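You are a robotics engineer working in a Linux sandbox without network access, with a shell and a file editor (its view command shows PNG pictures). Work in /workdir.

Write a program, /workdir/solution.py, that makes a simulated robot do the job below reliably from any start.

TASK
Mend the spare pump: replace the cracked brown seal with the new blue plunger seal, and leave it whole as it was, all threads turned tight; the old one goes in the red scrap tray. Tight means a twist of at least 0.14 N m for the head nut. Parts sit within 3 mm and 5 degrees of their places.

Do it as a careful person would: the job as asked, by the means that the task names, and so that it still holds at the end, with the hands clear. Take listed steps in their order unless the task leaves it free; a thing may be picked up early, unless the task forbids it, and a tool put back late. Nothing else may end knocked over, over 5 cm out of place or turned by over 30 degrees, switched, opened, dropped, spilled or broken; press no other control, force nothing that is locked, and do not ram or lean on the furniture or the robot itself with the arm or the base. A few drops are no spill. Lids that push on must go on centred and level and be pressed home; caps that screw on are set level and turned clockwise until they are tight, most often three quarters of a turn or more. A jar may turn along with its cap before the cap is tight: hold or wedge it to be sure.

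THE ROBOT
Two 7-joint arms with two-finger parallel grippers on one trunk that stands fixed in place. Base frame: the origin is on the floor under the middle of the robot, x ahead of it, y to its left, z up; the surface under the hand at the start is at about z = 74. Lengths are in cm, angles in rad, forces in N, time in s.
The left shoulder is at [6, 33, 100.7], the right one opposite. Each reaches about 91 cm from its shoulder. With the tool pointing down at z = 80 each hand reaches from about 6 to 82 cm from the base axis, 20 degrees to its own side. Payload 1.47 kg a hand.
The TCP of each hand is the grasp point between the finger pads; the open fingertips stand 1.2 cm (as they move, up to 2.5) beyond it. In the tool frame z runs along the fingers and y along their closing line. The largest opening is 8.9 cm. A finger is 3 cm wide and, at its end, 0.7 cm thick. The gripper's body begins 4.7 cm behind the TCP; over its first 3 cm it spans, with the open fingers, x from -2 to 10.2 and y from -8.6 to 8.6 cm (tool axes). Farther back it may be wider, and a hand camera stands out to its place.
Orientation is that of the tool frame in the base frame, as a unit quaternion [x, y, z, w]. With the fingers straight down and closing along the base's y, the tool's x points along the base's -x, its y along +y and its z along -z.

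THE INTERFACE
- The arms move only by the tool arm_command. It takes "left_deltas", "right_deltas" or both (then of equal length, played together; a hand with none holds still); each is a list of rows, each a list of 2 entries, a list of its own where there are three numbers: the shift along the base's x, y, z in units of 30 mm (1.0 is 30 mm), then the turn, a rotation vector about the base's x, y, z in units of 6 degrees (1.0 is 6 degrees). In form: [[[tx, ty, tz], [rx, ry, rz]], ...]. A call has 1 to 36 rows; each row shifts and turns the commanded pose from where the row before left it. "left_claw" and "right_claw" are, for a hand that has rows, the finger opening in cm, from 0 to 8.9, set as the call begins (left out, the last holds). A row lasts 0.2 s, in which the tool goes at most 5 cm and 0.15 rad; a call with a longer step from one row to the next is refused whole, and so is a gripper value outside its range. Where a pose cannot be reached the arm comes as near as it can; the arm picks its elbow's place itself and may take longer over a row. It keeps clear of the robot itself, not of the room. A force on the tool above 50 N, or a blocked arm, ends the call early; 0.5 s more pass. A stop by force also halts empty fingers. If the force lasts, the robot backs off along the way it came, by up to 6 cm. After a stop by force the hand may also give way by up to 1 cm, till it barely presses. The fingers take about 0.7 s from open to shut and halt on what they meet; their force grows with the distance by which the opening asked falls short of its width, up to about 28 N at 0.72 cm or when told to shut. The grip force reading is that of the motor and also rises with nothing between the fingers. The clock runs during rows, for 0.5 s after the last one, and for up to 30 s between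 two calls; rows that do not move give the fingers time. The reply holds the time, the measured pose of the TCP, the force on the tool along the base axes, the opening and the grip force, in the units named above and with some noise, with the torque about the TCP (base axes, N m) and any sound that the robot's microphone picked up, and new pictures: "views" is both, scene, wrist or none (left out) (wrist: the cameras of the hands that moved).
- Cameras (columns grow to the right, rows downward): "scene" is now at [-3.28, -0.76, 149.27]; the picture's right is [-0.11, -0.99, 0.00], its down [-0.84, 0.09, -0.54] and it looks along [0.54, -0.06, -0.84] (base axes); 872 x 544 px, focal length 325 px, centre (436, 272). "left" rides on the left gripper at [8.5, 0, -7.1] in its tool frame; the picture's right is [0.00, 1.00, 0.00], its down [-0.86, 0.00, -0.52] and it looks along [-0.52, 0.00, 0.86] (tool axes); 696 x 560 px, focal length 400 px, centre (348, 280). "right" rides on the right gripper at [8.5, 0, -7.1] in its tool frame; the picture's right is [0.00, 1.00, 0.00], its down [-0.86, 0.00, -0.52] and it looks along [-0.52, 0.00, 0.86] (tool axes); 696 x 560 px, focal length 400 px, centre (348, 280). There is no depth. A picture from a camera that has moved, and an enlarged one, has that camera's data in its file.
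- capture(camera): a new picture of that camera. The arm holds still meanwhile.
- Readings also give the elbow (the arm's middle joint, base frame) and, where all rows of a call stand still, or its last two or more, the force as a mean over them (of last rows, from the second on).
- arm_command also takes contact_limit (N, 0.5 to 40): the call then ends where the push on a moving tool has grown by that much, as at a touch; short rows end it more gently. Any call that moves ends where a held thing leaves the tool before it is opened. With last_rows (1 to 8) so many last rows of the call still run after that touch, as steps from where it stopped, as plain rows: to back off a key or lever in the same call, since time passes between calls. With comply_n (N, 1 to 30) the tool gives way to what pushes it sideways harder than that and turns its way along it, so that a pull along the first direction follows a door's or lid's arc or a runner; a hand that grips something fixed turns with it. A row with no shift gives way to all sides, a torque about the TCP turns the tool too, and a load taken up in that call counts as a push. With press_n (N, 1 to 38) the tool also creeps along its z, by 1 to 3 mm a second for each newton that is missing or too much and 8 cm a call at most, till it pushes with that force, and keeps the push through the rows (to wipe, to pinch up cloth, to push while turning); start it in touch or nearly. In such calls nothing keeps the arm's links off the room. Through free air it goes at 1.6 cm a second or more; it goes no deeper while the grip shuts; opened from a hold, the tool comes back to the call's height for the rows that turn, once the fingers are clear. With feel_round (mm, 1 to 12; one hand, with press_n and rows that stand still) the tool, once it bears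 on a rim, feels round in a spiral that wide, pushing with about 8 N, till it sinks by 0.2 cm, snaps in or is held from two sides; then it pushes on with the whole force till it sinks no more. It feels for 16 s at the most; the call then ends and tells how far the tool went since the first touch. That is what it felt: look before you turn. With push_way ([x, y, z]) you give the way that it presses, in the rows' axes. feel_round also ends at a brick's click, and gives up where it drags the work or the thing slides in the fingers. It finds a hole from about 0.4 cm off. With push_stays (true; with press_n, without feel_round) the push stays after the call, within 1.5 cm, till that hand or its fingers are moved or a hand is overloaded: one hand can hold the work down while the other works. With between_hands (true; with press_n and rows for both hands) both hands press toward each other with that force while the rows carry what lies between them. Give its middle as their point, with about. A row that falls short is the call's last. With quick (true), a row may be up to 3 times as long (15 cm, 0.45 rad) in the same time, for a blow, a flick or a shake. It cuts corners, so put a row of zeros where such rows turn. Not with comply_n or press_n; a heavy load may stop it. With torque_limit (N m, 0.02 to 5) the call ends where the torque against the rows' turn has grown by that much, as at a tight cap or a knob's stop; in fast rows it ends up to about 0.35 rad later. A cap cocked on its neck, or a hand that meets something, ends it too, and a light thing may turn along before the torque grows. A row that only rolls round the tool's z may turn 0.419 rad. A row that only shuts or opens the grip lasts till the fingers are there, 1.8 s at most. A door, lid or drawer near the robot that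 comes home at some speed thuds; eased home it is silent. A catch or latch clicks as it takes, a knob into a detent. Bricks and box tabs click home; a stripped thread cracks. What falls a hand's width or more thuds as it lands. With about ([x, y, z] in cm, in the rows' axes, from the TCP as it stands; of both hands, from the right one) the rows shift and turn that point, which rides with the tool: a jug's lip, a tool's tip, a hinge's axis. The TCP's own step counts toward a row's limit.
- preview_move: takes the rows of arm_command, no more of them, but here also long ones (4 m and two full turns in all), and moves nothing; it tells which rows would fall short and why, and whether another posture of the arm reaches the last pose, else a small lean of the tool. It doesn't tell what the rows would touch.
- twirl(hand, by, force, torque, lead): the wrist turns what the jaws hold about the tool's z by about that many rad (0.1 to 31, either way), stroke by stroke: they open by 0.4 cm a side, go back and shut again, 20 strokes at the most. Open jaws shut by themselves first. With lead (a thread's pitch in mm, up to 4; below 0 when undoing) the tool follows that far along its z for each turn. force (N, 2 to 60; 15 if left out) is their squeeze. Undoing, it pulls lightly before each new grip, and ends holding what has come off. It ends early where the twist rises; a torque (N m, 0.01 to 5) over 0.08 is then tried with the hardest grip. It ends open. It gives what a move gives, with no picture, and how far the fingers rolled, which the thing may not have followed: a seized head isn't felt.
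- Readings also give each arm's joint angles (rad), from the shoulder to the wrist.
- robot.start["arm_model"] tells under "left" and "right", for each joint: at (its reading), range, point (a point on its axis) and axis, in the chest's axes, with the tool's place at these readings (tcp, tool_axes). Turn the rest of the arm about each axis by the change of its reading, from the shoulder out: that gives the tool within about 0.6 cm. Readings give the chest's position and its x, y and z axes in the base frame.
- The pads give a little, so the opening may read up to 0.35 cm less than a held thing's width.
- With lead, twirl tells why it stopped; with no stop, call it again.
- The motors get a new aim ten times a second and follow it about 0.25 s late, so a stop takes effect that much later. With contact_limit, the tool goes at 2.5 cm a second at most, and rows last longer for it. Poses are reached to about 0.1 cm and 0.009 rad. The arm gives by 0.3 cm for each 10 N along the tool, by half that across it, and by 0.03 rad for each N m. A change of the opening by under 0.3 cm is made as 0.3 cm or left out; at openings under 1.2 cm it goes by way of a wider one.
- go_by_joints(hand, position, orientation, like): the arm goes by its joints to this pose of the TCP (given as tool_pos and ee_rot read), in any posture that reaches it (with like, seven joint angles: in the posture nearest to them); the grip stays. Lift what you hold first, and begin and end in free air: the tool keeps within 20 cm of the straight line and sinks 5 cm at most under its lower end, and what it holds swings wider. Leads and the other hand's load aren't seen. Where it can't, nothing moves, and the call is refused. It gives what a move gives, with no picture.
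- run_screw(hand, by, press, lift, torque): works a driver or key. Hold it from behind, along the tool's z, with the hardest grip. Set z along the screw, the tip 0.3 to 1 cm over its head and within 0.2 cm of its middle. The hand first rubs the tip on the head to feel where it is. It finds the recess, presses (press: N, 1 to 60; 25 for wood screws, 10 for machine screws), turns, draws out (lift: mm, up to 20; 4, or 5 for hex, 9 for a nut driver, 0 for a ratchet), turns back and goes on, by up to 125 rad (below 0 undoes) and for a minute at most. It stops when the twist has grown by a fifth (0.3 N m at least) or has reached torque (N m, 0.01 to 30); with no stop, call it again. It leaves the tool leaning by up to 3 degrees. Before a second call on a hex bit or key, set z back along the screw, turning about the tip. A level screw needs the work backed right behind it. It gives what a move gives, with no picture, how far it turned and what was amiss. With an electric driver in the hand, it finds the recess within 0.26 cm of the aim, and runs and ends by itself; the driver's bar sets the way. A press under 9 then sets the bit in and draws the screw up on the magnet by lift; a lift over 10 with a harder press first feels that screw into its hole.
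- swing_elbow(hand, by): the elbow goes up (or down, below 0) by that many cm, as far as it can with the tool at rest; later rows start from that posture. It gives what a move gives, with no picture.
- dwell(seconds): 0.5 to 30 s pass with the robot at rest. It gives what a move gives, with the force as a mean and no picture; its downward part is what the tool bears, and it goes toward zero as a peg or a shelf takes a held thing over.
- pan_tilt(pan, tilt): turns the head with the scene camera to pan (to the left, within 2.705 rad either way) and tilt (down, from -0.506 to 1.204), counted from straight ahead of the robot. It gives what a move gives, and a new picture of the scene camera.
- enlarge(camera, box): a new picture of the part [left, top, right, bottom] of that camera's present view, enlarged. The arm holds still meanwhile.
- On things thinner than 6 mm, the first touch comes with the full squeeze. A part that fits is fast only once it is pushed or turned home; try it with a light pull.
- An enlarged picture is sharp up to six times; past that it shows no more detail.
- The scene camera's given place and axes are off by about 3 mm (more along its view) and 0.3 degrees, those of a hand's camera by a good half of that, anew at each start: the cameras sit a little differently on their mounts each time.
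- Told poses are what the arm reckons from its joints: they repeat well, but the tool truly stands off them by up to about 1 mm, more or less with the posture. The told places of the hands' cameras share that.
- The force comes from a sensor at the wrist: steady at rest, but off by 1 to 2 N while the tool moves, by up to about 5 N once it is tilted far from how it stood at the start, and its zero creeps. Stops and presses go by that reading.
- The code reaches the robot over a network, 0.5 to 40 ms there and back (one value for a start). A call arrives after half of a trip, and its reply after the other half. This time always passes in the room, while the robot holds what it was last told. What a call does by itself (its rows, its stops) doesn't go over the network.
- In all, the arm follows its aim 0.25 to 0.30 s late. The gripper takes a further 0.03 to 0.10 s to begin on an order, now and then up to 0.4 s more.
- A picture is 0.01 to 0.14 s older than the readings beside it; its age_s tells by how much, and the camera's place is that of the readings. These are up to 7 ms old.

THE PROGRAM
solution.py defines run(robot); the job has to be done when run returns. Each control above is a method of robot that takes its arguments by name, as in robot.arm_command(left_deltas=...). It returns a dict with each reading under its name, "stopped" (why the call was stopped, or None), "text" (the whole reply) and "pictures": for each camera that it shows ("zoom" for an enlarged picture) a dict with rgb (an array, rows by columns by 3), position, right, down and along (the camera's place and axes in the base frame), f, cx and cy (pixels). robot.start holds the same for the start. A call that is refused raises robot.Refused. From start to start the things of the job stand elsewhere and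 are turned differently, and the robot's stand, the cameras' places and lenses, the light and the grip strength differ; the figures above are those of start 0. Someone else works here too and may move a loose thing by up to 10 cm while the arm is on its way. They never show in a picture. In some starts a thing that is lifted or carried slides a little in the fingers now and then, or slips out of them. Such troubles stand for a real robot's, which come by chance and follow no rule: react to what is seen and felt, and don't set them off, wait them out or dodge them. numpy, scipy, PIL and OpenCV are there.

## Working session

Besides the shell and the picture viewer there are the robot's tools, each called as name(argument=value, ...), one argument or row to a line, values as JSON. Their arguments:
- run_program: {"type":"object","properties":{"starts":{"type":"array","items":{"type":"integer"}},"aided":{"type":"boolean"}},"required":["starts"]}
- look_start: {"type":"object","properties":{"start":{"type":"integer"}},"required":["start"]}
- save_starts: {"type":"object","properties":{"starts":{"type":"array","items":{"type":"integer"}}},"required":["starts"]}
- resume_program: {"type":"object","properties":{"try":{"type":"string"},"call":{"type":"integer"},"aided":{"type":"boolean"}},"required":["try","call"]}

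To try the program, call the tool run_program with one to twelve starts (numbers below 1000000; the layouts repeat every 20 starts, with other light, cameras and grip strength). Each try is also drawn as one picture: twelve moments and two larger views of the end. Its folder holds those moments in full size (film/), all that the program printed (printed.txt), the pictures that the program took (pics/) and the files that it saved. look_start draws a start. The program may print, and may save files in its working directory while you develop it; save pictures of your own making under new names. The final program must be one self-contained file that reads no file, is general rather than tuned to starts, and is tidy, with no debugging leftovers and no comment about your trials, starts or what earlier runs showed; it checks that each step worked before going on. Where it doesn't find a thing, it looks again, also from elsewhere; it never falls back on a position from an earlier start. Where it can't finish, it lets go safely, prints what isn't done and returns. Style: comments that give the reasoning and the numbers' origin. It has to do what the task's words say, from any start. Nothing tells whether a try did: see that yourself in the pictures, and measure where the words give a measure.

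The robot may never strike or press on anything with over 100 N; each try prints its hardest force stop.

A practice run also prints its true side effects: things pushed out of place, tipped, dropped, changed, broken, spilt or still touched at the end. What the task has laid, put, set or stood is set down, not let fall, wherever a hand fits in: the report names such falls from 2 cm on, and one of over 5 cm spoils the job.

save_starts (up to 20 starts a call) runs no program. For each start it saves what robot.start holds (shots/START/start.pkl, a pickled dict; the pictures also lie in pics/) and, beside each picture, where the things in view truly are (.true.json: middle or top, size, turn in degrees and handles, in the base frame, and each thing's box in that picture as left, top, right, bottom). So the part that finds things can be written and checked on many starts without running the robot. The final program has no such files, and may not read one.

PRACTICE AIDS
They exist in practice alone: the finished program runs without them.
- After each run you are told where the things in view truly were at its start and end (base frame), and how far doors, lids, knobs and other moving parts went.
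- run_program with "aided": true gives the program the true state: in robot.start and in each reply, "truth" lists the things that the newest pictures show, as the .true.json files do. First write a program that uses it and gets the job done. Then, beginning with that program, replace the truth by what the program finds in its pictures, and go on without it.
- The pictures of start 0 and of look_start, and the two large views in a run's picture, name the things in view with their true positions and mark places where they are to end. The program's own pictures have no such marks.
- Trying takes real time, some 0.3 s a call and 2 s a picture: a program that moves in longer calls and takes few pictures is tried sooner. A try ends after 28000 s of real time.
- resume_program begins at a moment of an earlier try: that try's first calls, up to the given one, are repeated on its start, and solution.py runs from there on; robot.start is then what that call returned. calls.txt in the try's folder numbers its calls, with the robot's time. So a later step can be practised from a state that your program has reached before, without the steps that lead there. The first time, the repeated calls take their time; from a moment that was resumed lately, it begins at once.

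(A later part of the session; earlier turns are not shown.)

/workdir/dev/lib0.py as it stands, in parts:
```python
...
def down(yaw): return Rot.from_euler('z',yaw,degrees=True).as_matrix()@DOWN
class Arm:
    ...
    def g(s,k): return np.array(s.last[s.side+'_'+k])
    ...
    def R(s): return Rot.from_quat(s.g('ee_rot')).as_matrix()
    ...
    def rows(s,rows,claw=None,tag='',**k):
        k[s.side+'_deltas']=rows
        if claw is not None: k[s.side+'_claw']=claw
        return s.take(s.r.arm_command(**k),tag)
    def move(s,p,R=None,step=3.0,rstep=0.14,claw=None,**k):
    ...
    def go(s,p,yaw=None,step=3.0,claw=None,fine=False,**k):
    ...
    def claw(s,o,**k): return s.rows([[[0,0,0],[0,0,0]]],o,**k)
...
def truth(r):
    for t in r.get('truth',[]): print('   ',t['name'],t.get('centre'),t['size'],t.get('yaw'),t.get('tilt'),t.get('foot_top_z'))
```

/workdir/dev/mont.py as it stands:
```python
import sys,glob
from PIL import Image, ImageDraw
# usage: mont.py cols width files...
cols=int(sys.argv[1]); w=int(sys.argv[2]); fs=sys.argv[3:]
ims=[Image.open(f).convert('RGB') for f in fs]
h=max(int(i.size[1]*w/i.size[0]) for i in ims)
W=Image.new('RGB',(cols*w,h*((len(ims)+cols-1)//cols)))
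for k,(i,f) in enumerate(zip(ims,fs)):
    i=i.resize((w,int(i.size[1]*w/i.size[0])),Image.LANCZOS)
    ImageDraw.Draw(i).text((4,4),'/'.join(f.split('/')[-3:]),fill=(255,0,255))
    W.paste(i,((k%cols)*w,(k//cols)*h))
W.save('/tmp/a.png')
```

run_program(
  starts=[3,7],
  aided=true,
)

```text
start 3: the program ran to its end; ended at 50 s after 49 calls; force stops 0; side effects: pump wrench is still touched; picture: runs/015_start3/film.png
truly, at the start (base frame, cm): blue plunger seal middle [50.8, 8.1, 74.5], turned 165.0 degrees; seal case middle [61.5, 15.0, 83.4], turned -90.0 degrees; brass pump head middle [61.5, 15.0, 86.2], turned -90.0 degrees; head nut middle [61.5, 20.6, 87.8], turned -90.0 degrees; head nut middle [61.5, 9.4, 87.8], turned -90.0 degrees; red scrap tray top [46.0, -21.0, 74.4], turned -90.0 degrees; tee socket wrench middle [62.0, -18.0, 79.5], turned -90.0 degrees; red scrap tray middle [46.0, -21.0, 75.3], turned -90.0 degrees
truly, at the end (base frame, cm): blue plunger seal middle [50.8, 8.1, 74.5], turned 165.0 degrees; seal case middle [61.5, 15.0, 83.4], turned -90.0 degrees; brass pump head middle [61.5, 15.0, 86.2], turned -90.0 degrees; head nut middle [61.5, 20.6, 87.8], turned -144.0 degrees; head nut middle [61.5, 9.4, 87.8], turned -90.0 degrees; red scrap tray top [46.0, -21.0, 74.4], turned -90.0 degrees; tee socket wrench middle [61.5, 20.6, 92.1], turned -150.0 degrees; pump leaflet middle [87.4, 9.9, 87.3], turned -86.0 degrees
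[0.471 0.819 0.293 1.021 0.426 0.93  2.004]
(-20, 'every row is in reach')
(-40, 'every row is in reach')
(-50, 'every row is in reach')
(-60, 'every row is in reach')
(-70, 'every row is in reach')
(-80, 'right hand would fall short: row 1 (row 1: joint 7 at its end (1 is at the shoulder); short by 0.0 cm and 0.19')
(10, 'every row is in reach')
(20, 'right hand would fall short: row 1 (row 1: the arm is stretched; short by 0.0 cm and 0.105 rad; no clear postu')
(30, 'right hand would fall short: row 1 (row 1: the arm is stretched; short by 0.3 cm and 0.279 rad; no clear postu')
(40, 'right hand would fall short: row 1 (row 1: the arm is stretched; short by 0.2 cm and 0.454 rad; no clear postu')
[61.5  20.64 87.02]
[86.2, np.float64(0.001), [1.4, 0.3, -0.8], 1.61, []]
[82.4, np.float64(0.111), [-1.6, -0.2, -0.6], 1.61, [], [('ad nut', -92.0), ('ad nut', -90.0), ('wrench', -97.0)]]
[78.6, np.float64(0.212), [-1.6, -0.6, -0.5], 1.61, []]
[74.8, np.float64(0.192), [-1.5, 0.5, -0.7], 1.61, [], [('ad nut', -99.0), ('ad nut', -90.0), ('wrench', -105.0)]]
[70.8, np.float64(0.35), [-2.0, -0.8, -0.6], 1.61, []]
[67.1, np.float64(0.352), [-2.0, -1.1, -0.4], 1.61, [], [('ad nut', -107.0), ('ad nut', -90.0), ('wrench', -113.0)]]
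[62.9, np.float64(0.413), [-1.8, -0.8, -0.7], 1.61, []]
[59.2, np.float64(0.453), [-2.2, -1.5, -0.8], 1.61, [], [('ad nut', -114.0), ('ad nut', -90.0), ('wrench', -120.0)]]
[55.3, np.float64(0.471), [-2.6, -1.2, -0.5], 1.61, []]
[51.2, np.float64(0.575), [-2.3, -1.7, -0.7], 1.65, [], [('ad nut', -122.0), ('ad nut', -90.0), ('wrench', -128.0)]]
[47.7, np.float64(0.618), [-2.0, -1.7, -0.7], 1.65, []]
[43.9, np.float64(0.729), [-1.8, -1.5, -0.7], 1.65, [], [('ad nut', -129.0), ('ad nut', -90.0), ('wrench', -135.0)]]
[39.7, np.float64(0.712), [-1.6, -1.6, -0.5], 1.65, []]
[36.1, np.float64(0.932), [0.2, 0.2, -1.9], 1.68, [], [('ad nut', -136.0), ('ad nut', -90.0), ('wrench', -143.0)]]
[32.0, np.float64(0.954), [-1.7, 0.1, -1.2], 1.68, []]
[28.0, np.float64(1.034), [-2.0, 0.0, -1.2], 1.71, [], [('ad nut', -144.0), ('ad nut', -90.0), ('wrench', -150.0)]]

start 7: the program ran to its end; ended at 48 s after 49 calls; force stops 0; side effects: pump wrench is still touched; picture: runs/015_start7/film.png
truly, at the start (base frame, cm): blue plunger seal middle [35.7, -8.6, 74.5], turned -90.0 degrees; seal case middle [46.5, 10.0, 83.4], turned -90.0 degrees; brass pump head middle [46.5, 10.0, 86.2], turned -90.0 degrees; head nut middle [46.5, 15.6, 87.8], turned -90.0 degrees; head nut middle [46.5, 4.4, 87.8], turned -90.0 degrees; red scrap tray top [31.8, -21.3, 74.4], turned -129.0 degrees; tee socket wrench middle [47.0, -23.0, 79.5], turned -90.0 degrees; red scrap tray middle [31.8, -21.3, 75.3], turned -129.0 degrees
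truly, at the end (base frame, cm): blue plunger seal middle [35.7, -8.6, 74.5], turned -90.0 degrees; seal case middle [46.5, 10.0, 83.4], turned -90.0 degrees; brass pump head middle [46.5, 10.0, 86.2], turned -90.0 degrees; head nut middle [46.5, 15.6, 87.8], turned -141.0 degrees; head nut middle [46.5, 4.4, 87.8], turned -90.0 degrees; tee socket wrench middle [46.5, 15.6, 92.1], turned -148.0 degrees; pump leaflet middle [71.8, 18.8, 87.3], turned -99.0 degrees
[0.433 0.243 0.349 1.88  0.716 0.654 1.824]
(-20, 'every row is in reach')
(-40, 'every row is in reach')
(-50, 'every row is in reach')
(-60, 'every row is in reach')
(-70, 'every row is in reach')
(-80, 'right hand would fall short: row 1 (row 1: joint 7 at its end (1 is at the shoulder); short by 0.1 cm and 0.15')
(10, 'every row is in reach')
(20, 'every row is in reach')
(30, 'every row is in reach')
(40, 'every row is in reach')
[46.48 15.58 86.99]
[86.2, np.float64(0.022), [-1.3, 0.5, 0.1], 1.6, []]
[82.6, np.float64(0.174), [-2.8, -0.4, 0.1], 1.6, [], [('ad nut', -92.0), ('ad nut', -90.0), ('wrench', -97.0)]]
[78.5, np.float64(0.231), [-3.4, -1.0, 0.3], 1.6, []]
[74.4, np.float64(0.311), [-3.7, -1.6, 0.0], 1.6, [], [('ad nut', -100.0), ('ad nut', -90.0), ('wrench', -105.0)]]
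[70.5, np.float64(0.33), [-4.2, -2.0, 0.0], 1.6, []]
[66.8, np.float64(0.414), [-3.6, -1.7, 0.5], 1.6, [], [('ad nut', -107.0), ('ad nut', -90.0), ('wrench', -113.0)]]
[62.8, np.float64(0.476), [-3.8, -2.0, -0.1], 1.6, []]
[59.0, np.float64(0.53), [-3.1, -1.5, -0.4], 1.64, [], [('ad nut', -114.0), ('ad nut', -90.0), ('wrench', -120.0)]]
[55.3, np.float64(0.617), [-2.4, -2.1, -1.0], 1.64, []]
[51.2, np.float64(0.656), [-1.3, -2.6, -1.2], 1.64, [], [('ad nut', -122.0), ('ad nut', -90.0), ('wrench', -128.0)]]
[47.5, np.float64(0.779), [-0.4, 0.4, -2.0], 1.68, []]
[43.0, np.float64(0.858), [0.9, 1.8, -3.1], 1.68, [], [('ad nut', -129.0), ('ad nut', -90.0), ('wrench', -135.0)]]
[39.0, np.float64(0.92), [-4.0, -1.1, -2.5], 1.72, []]
[35.5, np.float64(0.957), [-1.0, 2.2, -2.6], 1.76, [], [('ad nut', -136.0), ('ad nut', -90.0), ('wrench', -142.0)]]
[31.3, np.float64(1.071), [-4.0, -2.4, -1.7], 1.85, []]
[27.3, np.float64(1.047), [-1.7, -0.1, -2.0], 1.96, [], [('ad nut', -141.0), ('ad nut', -90.0), ('wrench', -148.0)]]
```

```bash
cd /workdir
cat >> dev/lib0.py <<'E'
import pickle, io, contextlib
SHOTS=[]
def shot(robot,arm,tag,cam=None,box=None):
    cam=cam or arm.side
    r=robot.capture(camera=cam) if box is None else robot.enlarge(camera=cam,box=box)
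    p=dict(list(r['pictures'].values())[0]); p.update(tag=tag,cam=cam,truth=r.get('truth'),pos=arm.pos,R=arm.R,opening=float(arm.g('opening')),side=arm.side)
    pickle.dump(p,open('shot_%02d_%s.pkl'%(len(SHOTS),tag),'wb')); SHOTS.append(tag)
    return r
def lean(yaw,a):
    return down(yaw)@Rot.from_euler('y',-a,degrees=True).as_matrix()
def still(arm,n=3): return arm.rows([[[0,0,0],[0,0,0]]]*n)
E
cat > dev/e14.py <<'E'
def run(robot):
    L=Arm(robot,'left'); R=Arm(robot,'right')
    P=np.array([t['centre'] for t in robot.start['truth'] if t['name']=='seal case'][0])
    R.go([38,-22,100],90); R.move([38,-22,100],lean(90,59)); still(R)
    L.last=R.last
    L.go([38,5,92],90)
    for o in (8.9,3.2):
        L.claw(o); still(L); shot(robot,L,'side90_%s'%o,cam='right')
    L.go([38,5,92],180); still(L); shot(robot,L,'side180',cam='right')
    R.last=L.last
    R.move([30,-45,108],down(90)); L.last=R.last
    L.go([38,32,88],90)
    for o in (8.9,4.0,0):
        L.claw(o); still(L); shot(robot,L,'fing%s'%o)
        shot(robot,L,'fingz%s'%o,box={8.9:[130,310,330,470],4.0:[188,290,508,550],0:[248,290,448,450]}[o])
    L.go([P[0],P[1]+8,96],90,claw=8.9)
    for y in (0,90,180,270):
        for z in (94,):
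            L.go([P[0],P[1],z],y); still(L); shot(robot,L,'head%d'%y)
            shot(robot,L,'headz%d'%y,box=[148,70,548,392])
    for y in (270,180,90,0):
        L.go([P[0],P[1]+5.6,92],y); still(L)
        shot(robot,L,'nutz%d'%y,box=[278,250,418,362])
    L.go([P[0]-6,P[1]-8,104],0); still(L); shot(robot,L,'pump0')
    L.go([P[0],P[1]+10,100],270); still(L); shot(robot,L,'pump270')
    L.go([30,45,108],90)
    robot.pan_tilt(pan=0,tilt=0.9)
    r=shot(robot,L,'scene',cam='scene')
    truth(r)
E
cat dev/lib0.py dev/e14.py > solution.py
```

```text
(no output)
```

run_program(
  starts=[8],
  aided=true,
)

```text
start 8: the program ran to its end; ended at 79 s after 78 calls; force stops 0; side effects: none; picture: runs/016_start8/film.png
truly, at the start (base frame, cm): blue plunger seal middle [60.2, 5.2, 74.5], turned -82.0 degrees; seal case middle [51.5, 0.0, 83.4], turned -90.0 degrees; brass pump head middle [51.5, 0.0, 86.2], turned -90.0 degrees; head nut middle [51.5, 5.6, 87.8], turned -90.0 degrees; head nut middle [51.5, -5.6, 87.8], turned -90.0 degrees; red scrap tray top [32.7, -31.8, 74.4], turned 60.0 degrees; tee socket wrench middle [52.0, -33.0, 79.5], turned -90.0 degrees; red scrap tray middle [32.7, -31.8, 75.3], turned 60.0 degrees
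truly, at the end (base frame, cm): blue plunger seal middle [60.2, 5.2, 74.5], turned -82.0 degrees; seal case middle [51.5, 0.0, 83.4], turned -90.0 degrees; brass pump head middle [51.5, 0.0, 86.2], turned -90.0 degrees; head nut middle [51.5, 5.6, 87.8], turned -90.0 degrees; head nut middle [51.5, -5.6, 87.8], turned -90.0 degrees; red scrap tray top [32.7, -31.8, 74.4], turned 60.0 degrees; red scrap tray middle [32.7, -31.8, 75.3], turned 60.0 degrees; tee socket wrench middle [52.0, -33.0, 79.5], turned -90.0 degrees
4] e [-90.4  -0.2  -0.4] F [0.1 0.  0.4] T [0.   0.03 0.  ] o 8.88 0.0 stop  []
 t 52.4 p [51.44  5.51 91.96] e [-90.3  -0.2  -0.3] F [0.2 0.4 0.3] T [-0.06  0.03  0.  ] o 8.88 0.1 stop  []
 t 54.0 p [51.45  5.53 92.01] e [-179.9    0.2   -0. ] F [0.2 0.1 0.1] T [-0.02  0.03  0.  ] o 8.88 0.0 stop  []
 t 54.8 p [51.49  5.64 92.03] e [-179.7    0.2   -0. ] F [0.3 0.4 0.1] T [-0.06  0.05  0.  ] o 8.88 0.0 stop  []
 t 55.9 p [51.49  5.62 92.04] e [-179.7    0.2   -0. ] F [0.2 0.4 0.1] T [-0.06  0.03  0.  ] o 8.88 0.0 stop  []
 t 57.5 p [51.51  5.66 92.02] e [89.6  0.  -0.2] F [0.1 0.3 0.4] T [-0.04  0.03  0.  ] o 8.88 0.0 stop  []
 t 58.2 p [51.5   5.57 91.93] e [90.2  0.2 -0. ] F [0.1 0.3 0.4] T [-0.05  0.01  0.  ] o 8.88 0.1 stop  []
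 t 59.4 p [51.48  5.54 91.94] e [90.2  0.  -0. ] F [0.  0.2 0.4] T [-0.03 -0.01  0.  ] o 8.88 0.1 stop  []
 t 61.0 p [51.47  5.55 91.98] e [-0.5 -0.   0.1] F [ 0.3  0.3 -0.3] T [-0.05  0.06  0.01] o 8.88 0.2 stop  []
 t 61.7 p [51.57  5.54 91.99] e [0.3 0.  0.1] F [0.5 0.2 0. ] T [-0.03  0.07  0.  ] o 8.88 0.1 stop  []
 t 62.9 p [51.56  5.54 91.98] e [0.3 0.  0.1] F [0.2 0.1 0. ] T [-0.03  0.04  0.  ] o 8.88 0.1 stop  []
 t 64.8 p [ 45.48  -7.89 104.05] e [ 0.3 -0.2  0. ] F [0.2 0.3 0.4] T [-0.04  0.04 -0.01] o 8.88 0.0 stop  []
 t 66.0 p [ 45.47  -7.9  104.06] e [ 0.3 -0.2  0. ] F [0.4 0.1 0.2] T [-0.02  0.06 -0.01] o 8.88 0.0 stop  []
 t 69.2 p [ 45.46  -7.84 104.03] e [-90.2   0.   -0.2] F [0.3 0.2 0.3] T [-0.02  0.04  0.  ] o 8.88 0.1 stop  []
 t 71.1 p [51.4   9.9  99.91] e [-90.4   0.1  -0.2] F [0.4 0.  0.2] T [-0.01  0.07  0.01] o 8.88 0.0 stop  []
 t 72.3 p [51.43  9.94 99.94] e [-90.3   0.   -0.2] F [0.4 0.4 0.1] T [-0.06  0.07  0.  ] o 8.88 0.0 stop  []
 t 74.7 p [51.47  9.98 99.91] e [90.1  0.   0.2] F [0.1 0.  0.5] T [0.01 0.02 0.  ] o 8.88 0.0 stop  []
 t 78.0 p [ 30.05  44.98 108.09] e [90.2 -0.2 -0.2] F [0.1 0.  0.1] T [0.01 0.01 0.  ] o 8.88 0.1 stop  []
    blue plunger seal [60.2, 5.2, 74.5] [2.2, 2.1, 1.1] -82.0 0 [74.0, 75.1]
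    seal case [51.5, 0.0, 83.4] [13.6, 4.2, 3.2] -90.0 0 [81.8, 85.0]
    brass pump head [51.5, 0.0, 86.2] [13.2, 3.2, 2.5] -90.0 0 [85.0, 87.5]
    head nut [51.5, 5.6, 87.8] [1.3, 1.5, 1.6] -90.0 0 [87.0, 88.6]
    head nut [51.5, -5.6, 87.8] [1.3, 1.5, 1.6] -90.0 0 [87.0, 88.6]
    red scrap tray None [11.0, 9.0] 60.0 None None
    red scrap tray [32.7, -31.8, 75.3] [12.0, 10.0, 2.6] 60.0 0 [74.0, 76.6]
    tee socket wrench [52.0, -33.0, 79.5] [8.0, 2.2, 10.3] -90.0 0 [74.4, 84.7]
```

```bash
cd /workdir; ls runs/016_start8/*.pkl | wc -l; python3 dev/mont.py 3 640 $(ls runs/016_start8/pics/*.png | tail -24 | head -9)
```

```text
24
```

View /tmp/a.png

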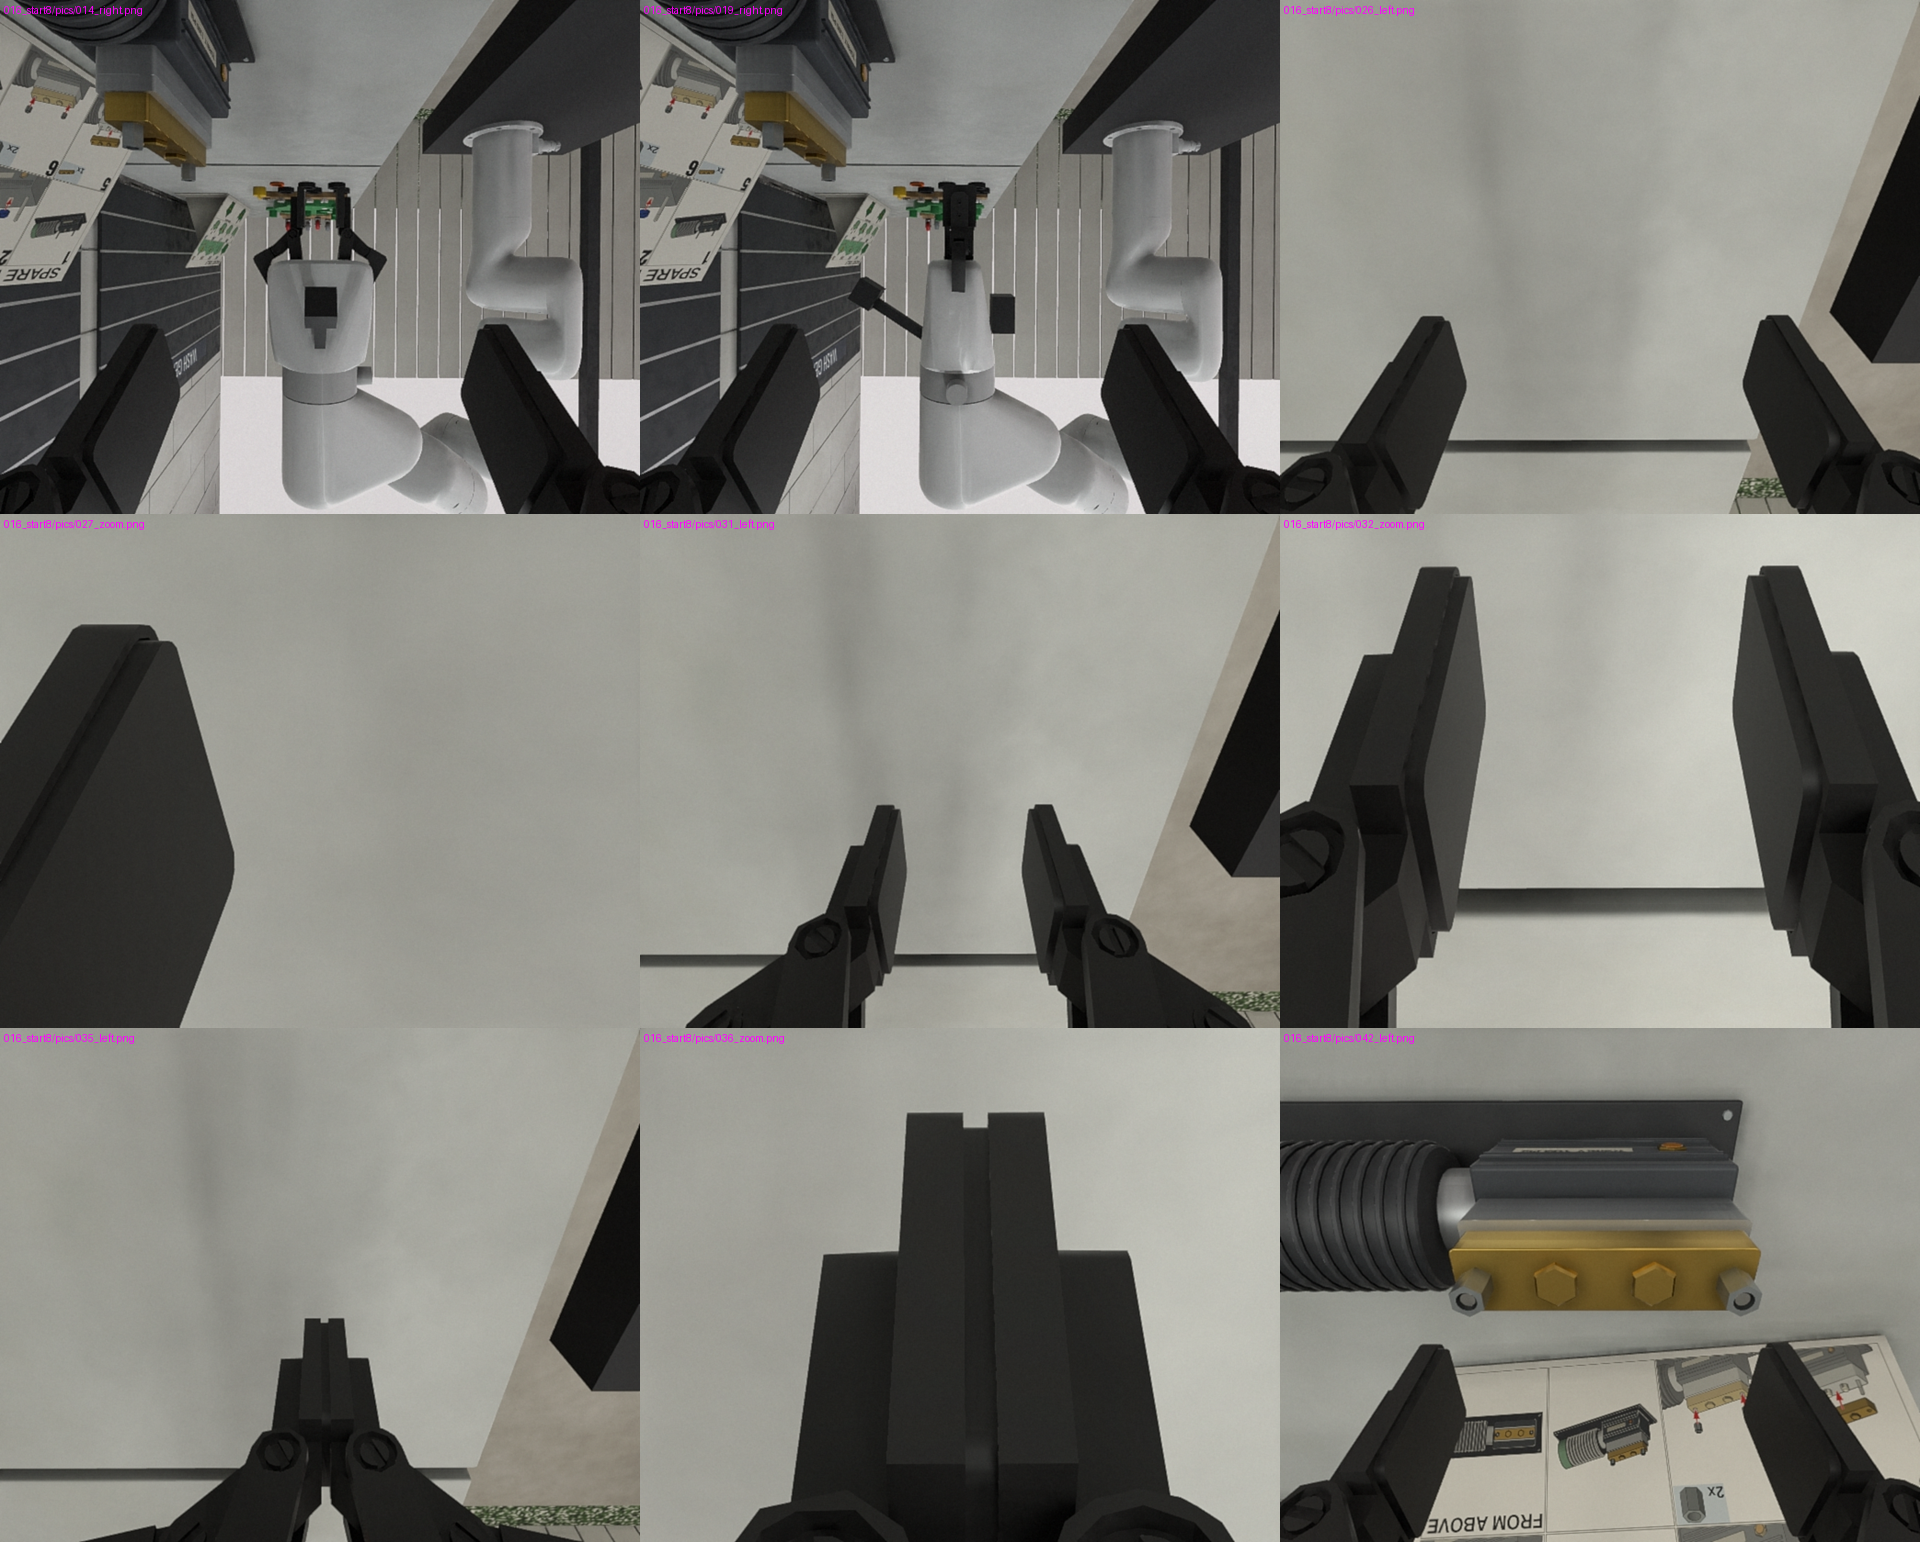

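```bash
cd /workdir; ls; cat dev/lib0.py; ls dev runs
```

```text
dev
pics
runs
shots
solution.py
start0
import numpy as np, math
from scipy.spatial.transform import Rotation as Rot
DOWN=np.array([[-1.,0,0],[0,1,0],[0,0,-1]])
def down(yaw): return Rot.from_euler('z',yaw,degrees=True).as_matrix()@DOWN
class Arm:
    def __init__(s,robot,side):
        s.r=robot; s.side=side; s.last=robot.start
    def g(s,k): return np.array(s.last[s.side+'_'+k])
    @property
    def pos(s): return s.g('tool_pos')
    @property
    def R(s): return Rot.from_quat(s.g('ee_rot')).as_matrix()
    def take(s,r,tag=''):
        s.last=r
        e=Rot.from_matrix(s.R@DOWN.T).as_euler('zyx',degrees=True)
        extra=[l for l in r['text'].split('\n') if not l.startswith(('left','right','chest','head','time_s','stopped'))]
        print(tag,'t',r['time_s'],'p',s.pos,'e',e.round(1),'F',s.g('contact_force'),'T',s.g('wrist_torque'),'o',s.g('opening'),s.g('finger_force'),'stop',(r['stopped'] or '')[:90],extra)
        return r
    def rows(s,rows,claw=None,tag='',**k):
        k[s.side+'_deltas']=rows
        if claw is not None: k[s.side+'_claw']=claw
        return s.take(s.r.arm_command(**k),tag)
    def move(s,p,R=None,step=3.0,rstep=0.14,claw=None,**k):
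        d=np.array(p,float)-s.pos
        w=np.zeros(3) if R is None else Rot.from_matrix(R@s.R.T).as_rotvec()
        n=max(1,math.ceil(np.linalg.norm(d)/step),math.ceil(np.linalg.norm(w)/rstep))
        row=[(d/n/3).tolist(),(np.degrees(w)/n/6).tolist()]
        while n>0:
            m=min(n,36); r=s.rows([row]*m,claw,**k); n-=m
            if r['stopped']: break
        return r
    @property
    def yaw(s):
        x=s.R[:,0]; return math.degrees(math.atan2(-x[1],-x[0]))
    def go(s,p,yaw=None,step=3.0,claw=None,fine=False,**k):
        if yaw is not None:
            d=(yaw-s.yaw+180)%360-180
            sg=1 if s.side=='left' else -1
            q=s.g('joint angles')[6]
            d=min((d-360,d,d+360),key=lambda a:abs(a)*1e-3+max(0,abs(q+sg*math.radians(a))-2.7)*10)
            if abs(d)>20:
                n=math.ceil(abs(d)/22)
                s.rows([[[0,0,0],[0,0,d/n/6]]]*n,claw)
        r=s.move(p,None if yaw is None else down(yaw),step=step,claw=claw,**k)
        if fine: r=s.move(p,None if yaw is None else down(yaw))
        return r
    def by(s,d,**k): return s.move(s.pos+np.array(d,float),**k)
    def claw(s,o,**k): return s.rows([[[0,0,0],[0,0,0]]],o,**k)
    def twirl(s,**k): return s.take(s.r.twirl(hand=s.side,**k),'twirl')
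    def dwell(s,t=0.5): return s.take(s.r.dwell(seconds=t),'dwell')
    def pic(s): 
        r=s.r.capture(camera=s.side); return r
def truth(r):
    for t in r.get('truth',[]): print('   ',t['name'],t.get('centre'),t['size'],t.get('yaw'),t.get('tilt'),t.get('foot_top_z'))
import pickle, io, contextlib
SHOTS=[]
def shot(robot,arm,tag,cam=None,box=None):
    cam=cam or arm.side
    r=robot.capture(camera=cam) if box is None else robot.enlarge(camera=cam,box=box)
    p=dict(list(r['pictures'].values())[0]); p.update(tag=tag,cam=cam,truth=r.get('truth'),pos=arm.pos,R=arm.R,opening=float(arm.g('opening')),side=arm.side)
    pickle.dump(p,open('shot_%02d_%s.pkl'%(len(SHOTS),tag),'wb')); SHOTS.append(tag)
    return r
def lean(yaw,a):
    return down(yaw)@Rot.from_euler('y',-a,degrees=True).as_matrix()
def still(arm,n=3): return arm.rows([[[0,0,0],[0,0,0]]]*n)
dev:
e1.py
e10.py
e11.py
e12.py
e13.py
e14.py
e2.py
e3.py
e4.py
e5.py
e6.py
e7.py
e8.py
e9.py
lib0.py
mont.py

runs:
002_start0
003_start0
004_start0
005_start0
006_start0
007_start0
008_start0
009_start0
010_start0
011_start0
012_start1
012_start12
012_start4
012_start7
013_start3
014_start3
015_start3
015_start7
016_start8
```

```bash
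cd /workdir; cat dev/e14.py; ls runs/016_start8 | head -50; cat shots/0/*.true.json | head -150
```

```text
def run(robot):
    L=Arm(robot,'left'); R=Arm(robot,'right')
    P=np.array([t['centre'] for t in robot.start['truth'] if t['name']=='seal case'][0])
    R.go([38,-22,100],90); R.move([38,-22,100],lean(90,59)); still(R)
    L.last=R.last
    L.go([38,5,92],90)
    for o in (8.9,3.2):
        L.claw(o); still(L); shot(robot,L,'side90_%s'%o,cam='right')
    L.go([38,5,92],180); still(L); shot(robot,L,'side180',cam='right')
    R.last=L.last
    R.move([30,-45,108],down(90)); L.last=R.last
    L.go([38,32,88],90)
    for o in (8.9,4.0,0):
        L.claw(o); still(L); shot(robot,L,'fing%s'%o)
        shot(robot,L,'fingz%s'%o,box={8.9:[130,310,330,470],4.0:[188,290,508,550],0:[248,290,448,450]}[o])
    L.go([P[0],P[1]+8,96],90,claw=8.9)
    for y in (0,90,180,270):
        for z in (94,):
            L.go([P[0],P[1],z],y); still(L); shot(robot,L,'head%d'%y)
            shot(robot,L,'headz%d'%y,box=[148,70,548,392])
    for y in (270,180,90,0):
        L.go([P[0],P[1]+5.6,92],y); still(L)
        shot(robot,L,'nutz%d'%y,box=[278,250,418,362])
    L.go([P[0]-6,P[1]-8,104],0); still(L); shot(robot,L,'pump0')
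    L.go([P[0],P[1]+10,100],270); still(L); shot(robot,L,'pump270')
    L.go([30,45,108],90)
    robot.pan_tilt(pan=0,tilt=0.9)
    r=shot(robot,L,'scene',cam='scene')
    truth(r)
calls.txt
film
film.png
pics
printed.txt
shot_00_side90_8.9.pkl
shot_01_side90_3.2.pkl
shot_02_side180.pkl
shot_03_fing8.9.pkl
shot_04_fingz8.9.pkl
shot_05_fing4.0.pkl
shot_06_fingz4.0.pkl
shot_07_fing0.pkl
shot_08_fingz0.pkl
shot_09_head0.pkl
shot_10_headz0.pkl
shot_11_head90.pkl
shot_12_headz90.pkl
shot_13_head180.pkl
shot_14_headz180.pkl
shot_15_head270.pkl
shot_16_headz270.pkl
shot_17_nutz270.pkl
shot_18_nutz180.pkl
shot_19_nutz90.pkl
shot_20_nutz0.pkl
shot_21_pump0.pkl
shot_22_pump270.pkl
shot_23_scene.pkl
solution.pycat: 'shots/0/*.true.json': No such file or directory
```

```bash
cd /workdir; ls shots/0 shots/0/pics; python3 - <<'E'
import json,glob
for f in sorted(glob.glob('shots/0/pics/*.true.json'))[:3]:
    print(f); print(json.dumps(json.load(open(f)))[:3500])
E
```

```text
shots/0:
pics
start.pkl

shots/0/pics:
000_left.json
000_left.png
000_left.true.json
000_right.json
000_right.png
000_right.true.json
000_scene.json
000_scene.png
000_scene.true.json
shots/0/pics/000_left.true.json
{"time_s": 0.0, "things": [{"name": "blue plunger seal", "centre": [39.6, 17.8, 74.5], "size": [2.2, 2.1, 1.1], "yaw": -154.0, "tilt": 0, "foot_top_z": [74.0, 75.1], "box": [229, 160, 252, 184]}, {"name": "seal case", "centre": [56.5, 15.0, 83.4], "size": [13.6, 4.2, 3.2], "yaw": -90.0, "tilt": 0, "foot_top_z": [81.8, 85.0], "box": [144, 327, 284, 376]}, {"name": "brass pump head", "centre": [56.5, 15.0, 86.2], "size": [13.2, 3.2, 2.5], "yaw": -90.0, "tilt": 0, "foot_top_z": [85.0, 87.5], "box": [171, 350, 278, 387]}, {"name": "head nut", "centre": [56.5, 20.6, 87.8], "size": [1.3, 1.5, 1.6], "yaw":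 -90.0, "tilt": 0, "foot_top_z": [87.0, 88.6], "box": [254, 370, 271, 393]}, {"name": "head nut", "centre": [56.5, 9.4, 87.8], "size": [1.3, 1.5, 1.6], "yaw": -90.0, "tilt": 0, "foot_top_z": [87.0, 88.6]}, {"name": "red scrap tray", "top": [39.8, -14.2, 74.4], "size": [11.0, 9.0], "yaw": -171.0}, {"name": "tee socket wrench", "centre": [57.0, -18.0, 79.5], "size": [8.0, 2.2, 10.3], "yaw": -90.0, "tilt": 0, "foot_top_z": [74.4, 84.7]}, {"name": "red scrap tray", "centre": [39.8, -14.2, 75.3], "size": [12.0, 10.0, 2.6], "yaw": -171.0, "tilt": 0, "foot_top_z": [74.0, 76.6], "box": [0, 194, 13, 226]}]}
shots/0/pics/000_right.true.json
{"time_s": 0.0, "things": [{"name": "blue plunger seal", "centre": [39.6, 17.8, 74.5], "size": [2.2, 2.1, 1.1], "yaw": -154.0, "tilt": 0, "foot_top_z": [74.0, 75.1], "box": [606, 143, 634, 167]}, {"name": "seal case", "centre": [56.5, 15.0, 83.4], "size": [13.6, 4.2, 3.2], "yaw": -90.0, "tilt": 0, "foot_top_z": [81.8, 85.0], "box": [512, 314, 667, 347]}, {"name": "brass pump head", "centre": [56.5, 15.0, 86.2], "size": [13.2, 3.2, 2.5], "yaw": -90.0, "tilt": 0, "foot_top_z": [85.0, 87.5], "box": [531, 336, 677, 374]}, {"name": "head nut", "centre": [56.5, 20.6, 87.8], "size": [1.3, 1.5, 1.6], "yaw": -90.0, "tilt": 0, "foot_top_z": [87.0, 88.6], "box": [653, 357, 681, 380]}, {"name": "head nut", "centre": [56.5, 9.4, 87.8], "size": [1.3, 1.5, 1.6], "yaw": -90.0, "tilt": 0, "foot_top_z": [87.0, 88.6], "box": [548, 356, 562, 375]}, {"name": "red scrap tray", "top": [39.8, -14.2, 74.4], "size": [11.0, 9.0], "yaw": -171.0}, {"name": "tee socket wrench", "centre": [57.0, -18.0, 79.5], "size": [8.0, 2.2, 10.3], "yaw": -90.0, "tilt": 0, "foot_top_z": [74.4, 84.7], "box": [234, 298, 312, 353]}, {"name": "red scrap tray", "centre": [39.8, -14.2, 75.3], "size":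 [12.0, 10.0, 2.6], "yaw": -171.0, "tilt": 0, "foot_top_z": [74.0, 76.6], "box": [243, 86, 364, 223]}]}
shots/0/pics/000_scene.true.json
{"time_s": 0.0, "things": [{"name": "blue plunger seal", "centre": [39.6, 17.8, 74.5], "size": [2.2, 2.1, 1.1], "yaw": -154.0, "tilt": 0, "foot_top_z": [74.0, 75.1], "box": [343, 292, 353, 302]}, {"name": "seal case", "centre": [56.5, 15.0, 83.4], "size": [13.6, 4.2, 3.2], "yaw": -90.0, "tilt": 0, "foot_top_z": [81.8, 85.0], "box": [325, 212, 380, 236]}, {"name": "brass pump head", "centre": [56.5, 15.0, 86.2], "size": [13.2, 3.2, 2.5], "yaw": -90.0, "tilt": 0, "foot_top_z": [85.0, 87.5], "box": [324, 208, 378, 226]}, {"name": "head nut", "centre": [56.5, 20.6, 87.8], "size": [1.3, 1.5, 1.6], "yaw": -90.0, "tilt": 0, "foot_top_z": [87.0, 88.6], "box": [324, 210, 331, 218]}, {"name": "head nut", "centre": [56.5, 9.4, 87.8], "size": [1.3, 1.5, 1.6], "yaw": -90.0, "tilt": 0, "foot_top_z": [87.0, 88.6], "box": [369, 206, 375, 215]}, {"name": "red scrap tray", "top": [39.8, -14.2, 74.4], "size": [11.0, 9.0], "yaw": -171.0}, {"name": "tee socket wrench", "centre": [57.0, -18.0, 79.5], "size": [8.0, 2.2, 10.3], "yaw": -90.0, "tilt": 0, "foot_top_z": [74.4, 84.7], "box": [461, 207, 491, 231]}, {"name": "red scrap tray", "centre": [39.8, -14.2, 75.3], "size": [12.0, 10.0, 2.6], "yaw": -171.0, "tilt": 0, "foot_top_z": [74.0, 76.6], "box": [446, 259, 496, 308]}]}
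```

View /workdir/start0/pics/000_scene.png

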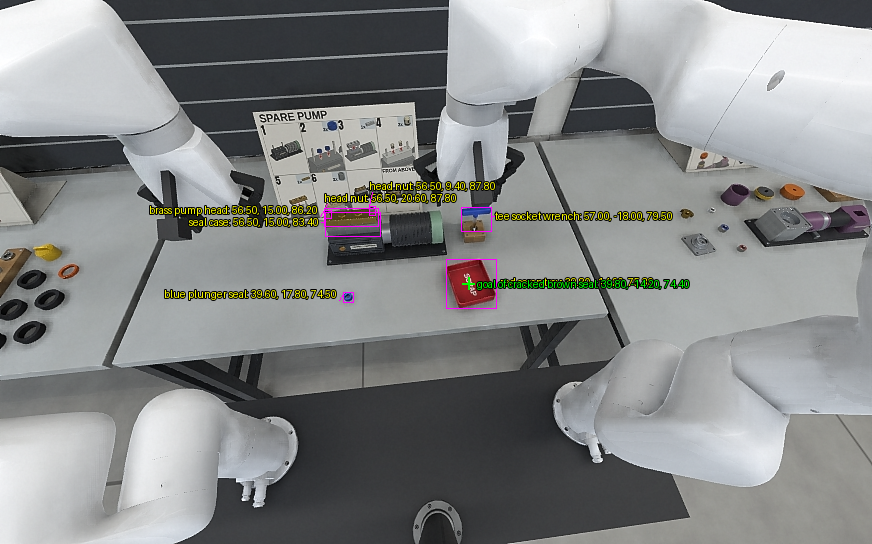

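```bash
cd /workdir; cat dev/mont.py; cat > dev/sm.py <<'E'
# montage of pickled shots: sm.py cols width files...
import sys,pickle,numpy as np,cv2
cols,w=int(sys.argv[1]),int(sys.argv[2]); ims=[]
for f in sys.argv[3:]:
    p=pickle.load(open(f,'rb')); im=np.ascontiguousarray(p['rgb'][:,:,::-1]).astype(np.uint8)
    im=cv2.resize(im,(w,int(w*im.shape[0]/im.shape[1])),interpolation=cv2.INTER_AREA)
    cv2.putText(im,f.split('/')[-1][5:-4],(3,14),0,0.45,(0,255,255),1); ims.append(im)
h=max(i.shape[0] for i in ims); rows=-(-len(ims)//cols); o=np.zeros((rows*h,cols*w,3),np.uint8)
for k,i in enumerate(ims): o[k//cols*h:k//cols*h+i.shape[0],k%cols*w:k%cols*w+w]=i
cv2.imwrite('/tmp/a.png',o)
E
cd runs/016_start8; python3 ../../dev/sm.py 3 520 shot_09* shot_11* shot_12* shot_19* shot_21* shot_22* shot_03* shot_06* shot_08*
```

```text
import sys,glob
from PIL import Image, ImageDraw
# usage: mont.py cols width files...
cols=int(sys.argv[1]); w=int(sys.argv[2]); fs=sys.argv[3:]
ims=[Image.open(f).convert('RGB') for f in fs]
h=max(int(i.size[1]*w/i.size[0]) for i in ims)
W=Image.new('RGB',(cols*w,h*((len(ims)+cols-1)//cols)))
for k,(i,f) in enumerate(zip(ims,fs)):
    i=i.resize((w,int(i.size[1]*w/i.size[0])),Image.LANCZOS)
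    ImageDraw.Draw(i).text((4,4),'/'.join(f.split('/')[-3:]),fill=(255,0,255))
    W.paste(i,((k%cols)*w,(k//cols)*h))
W.save('/tmp/a.png')
```

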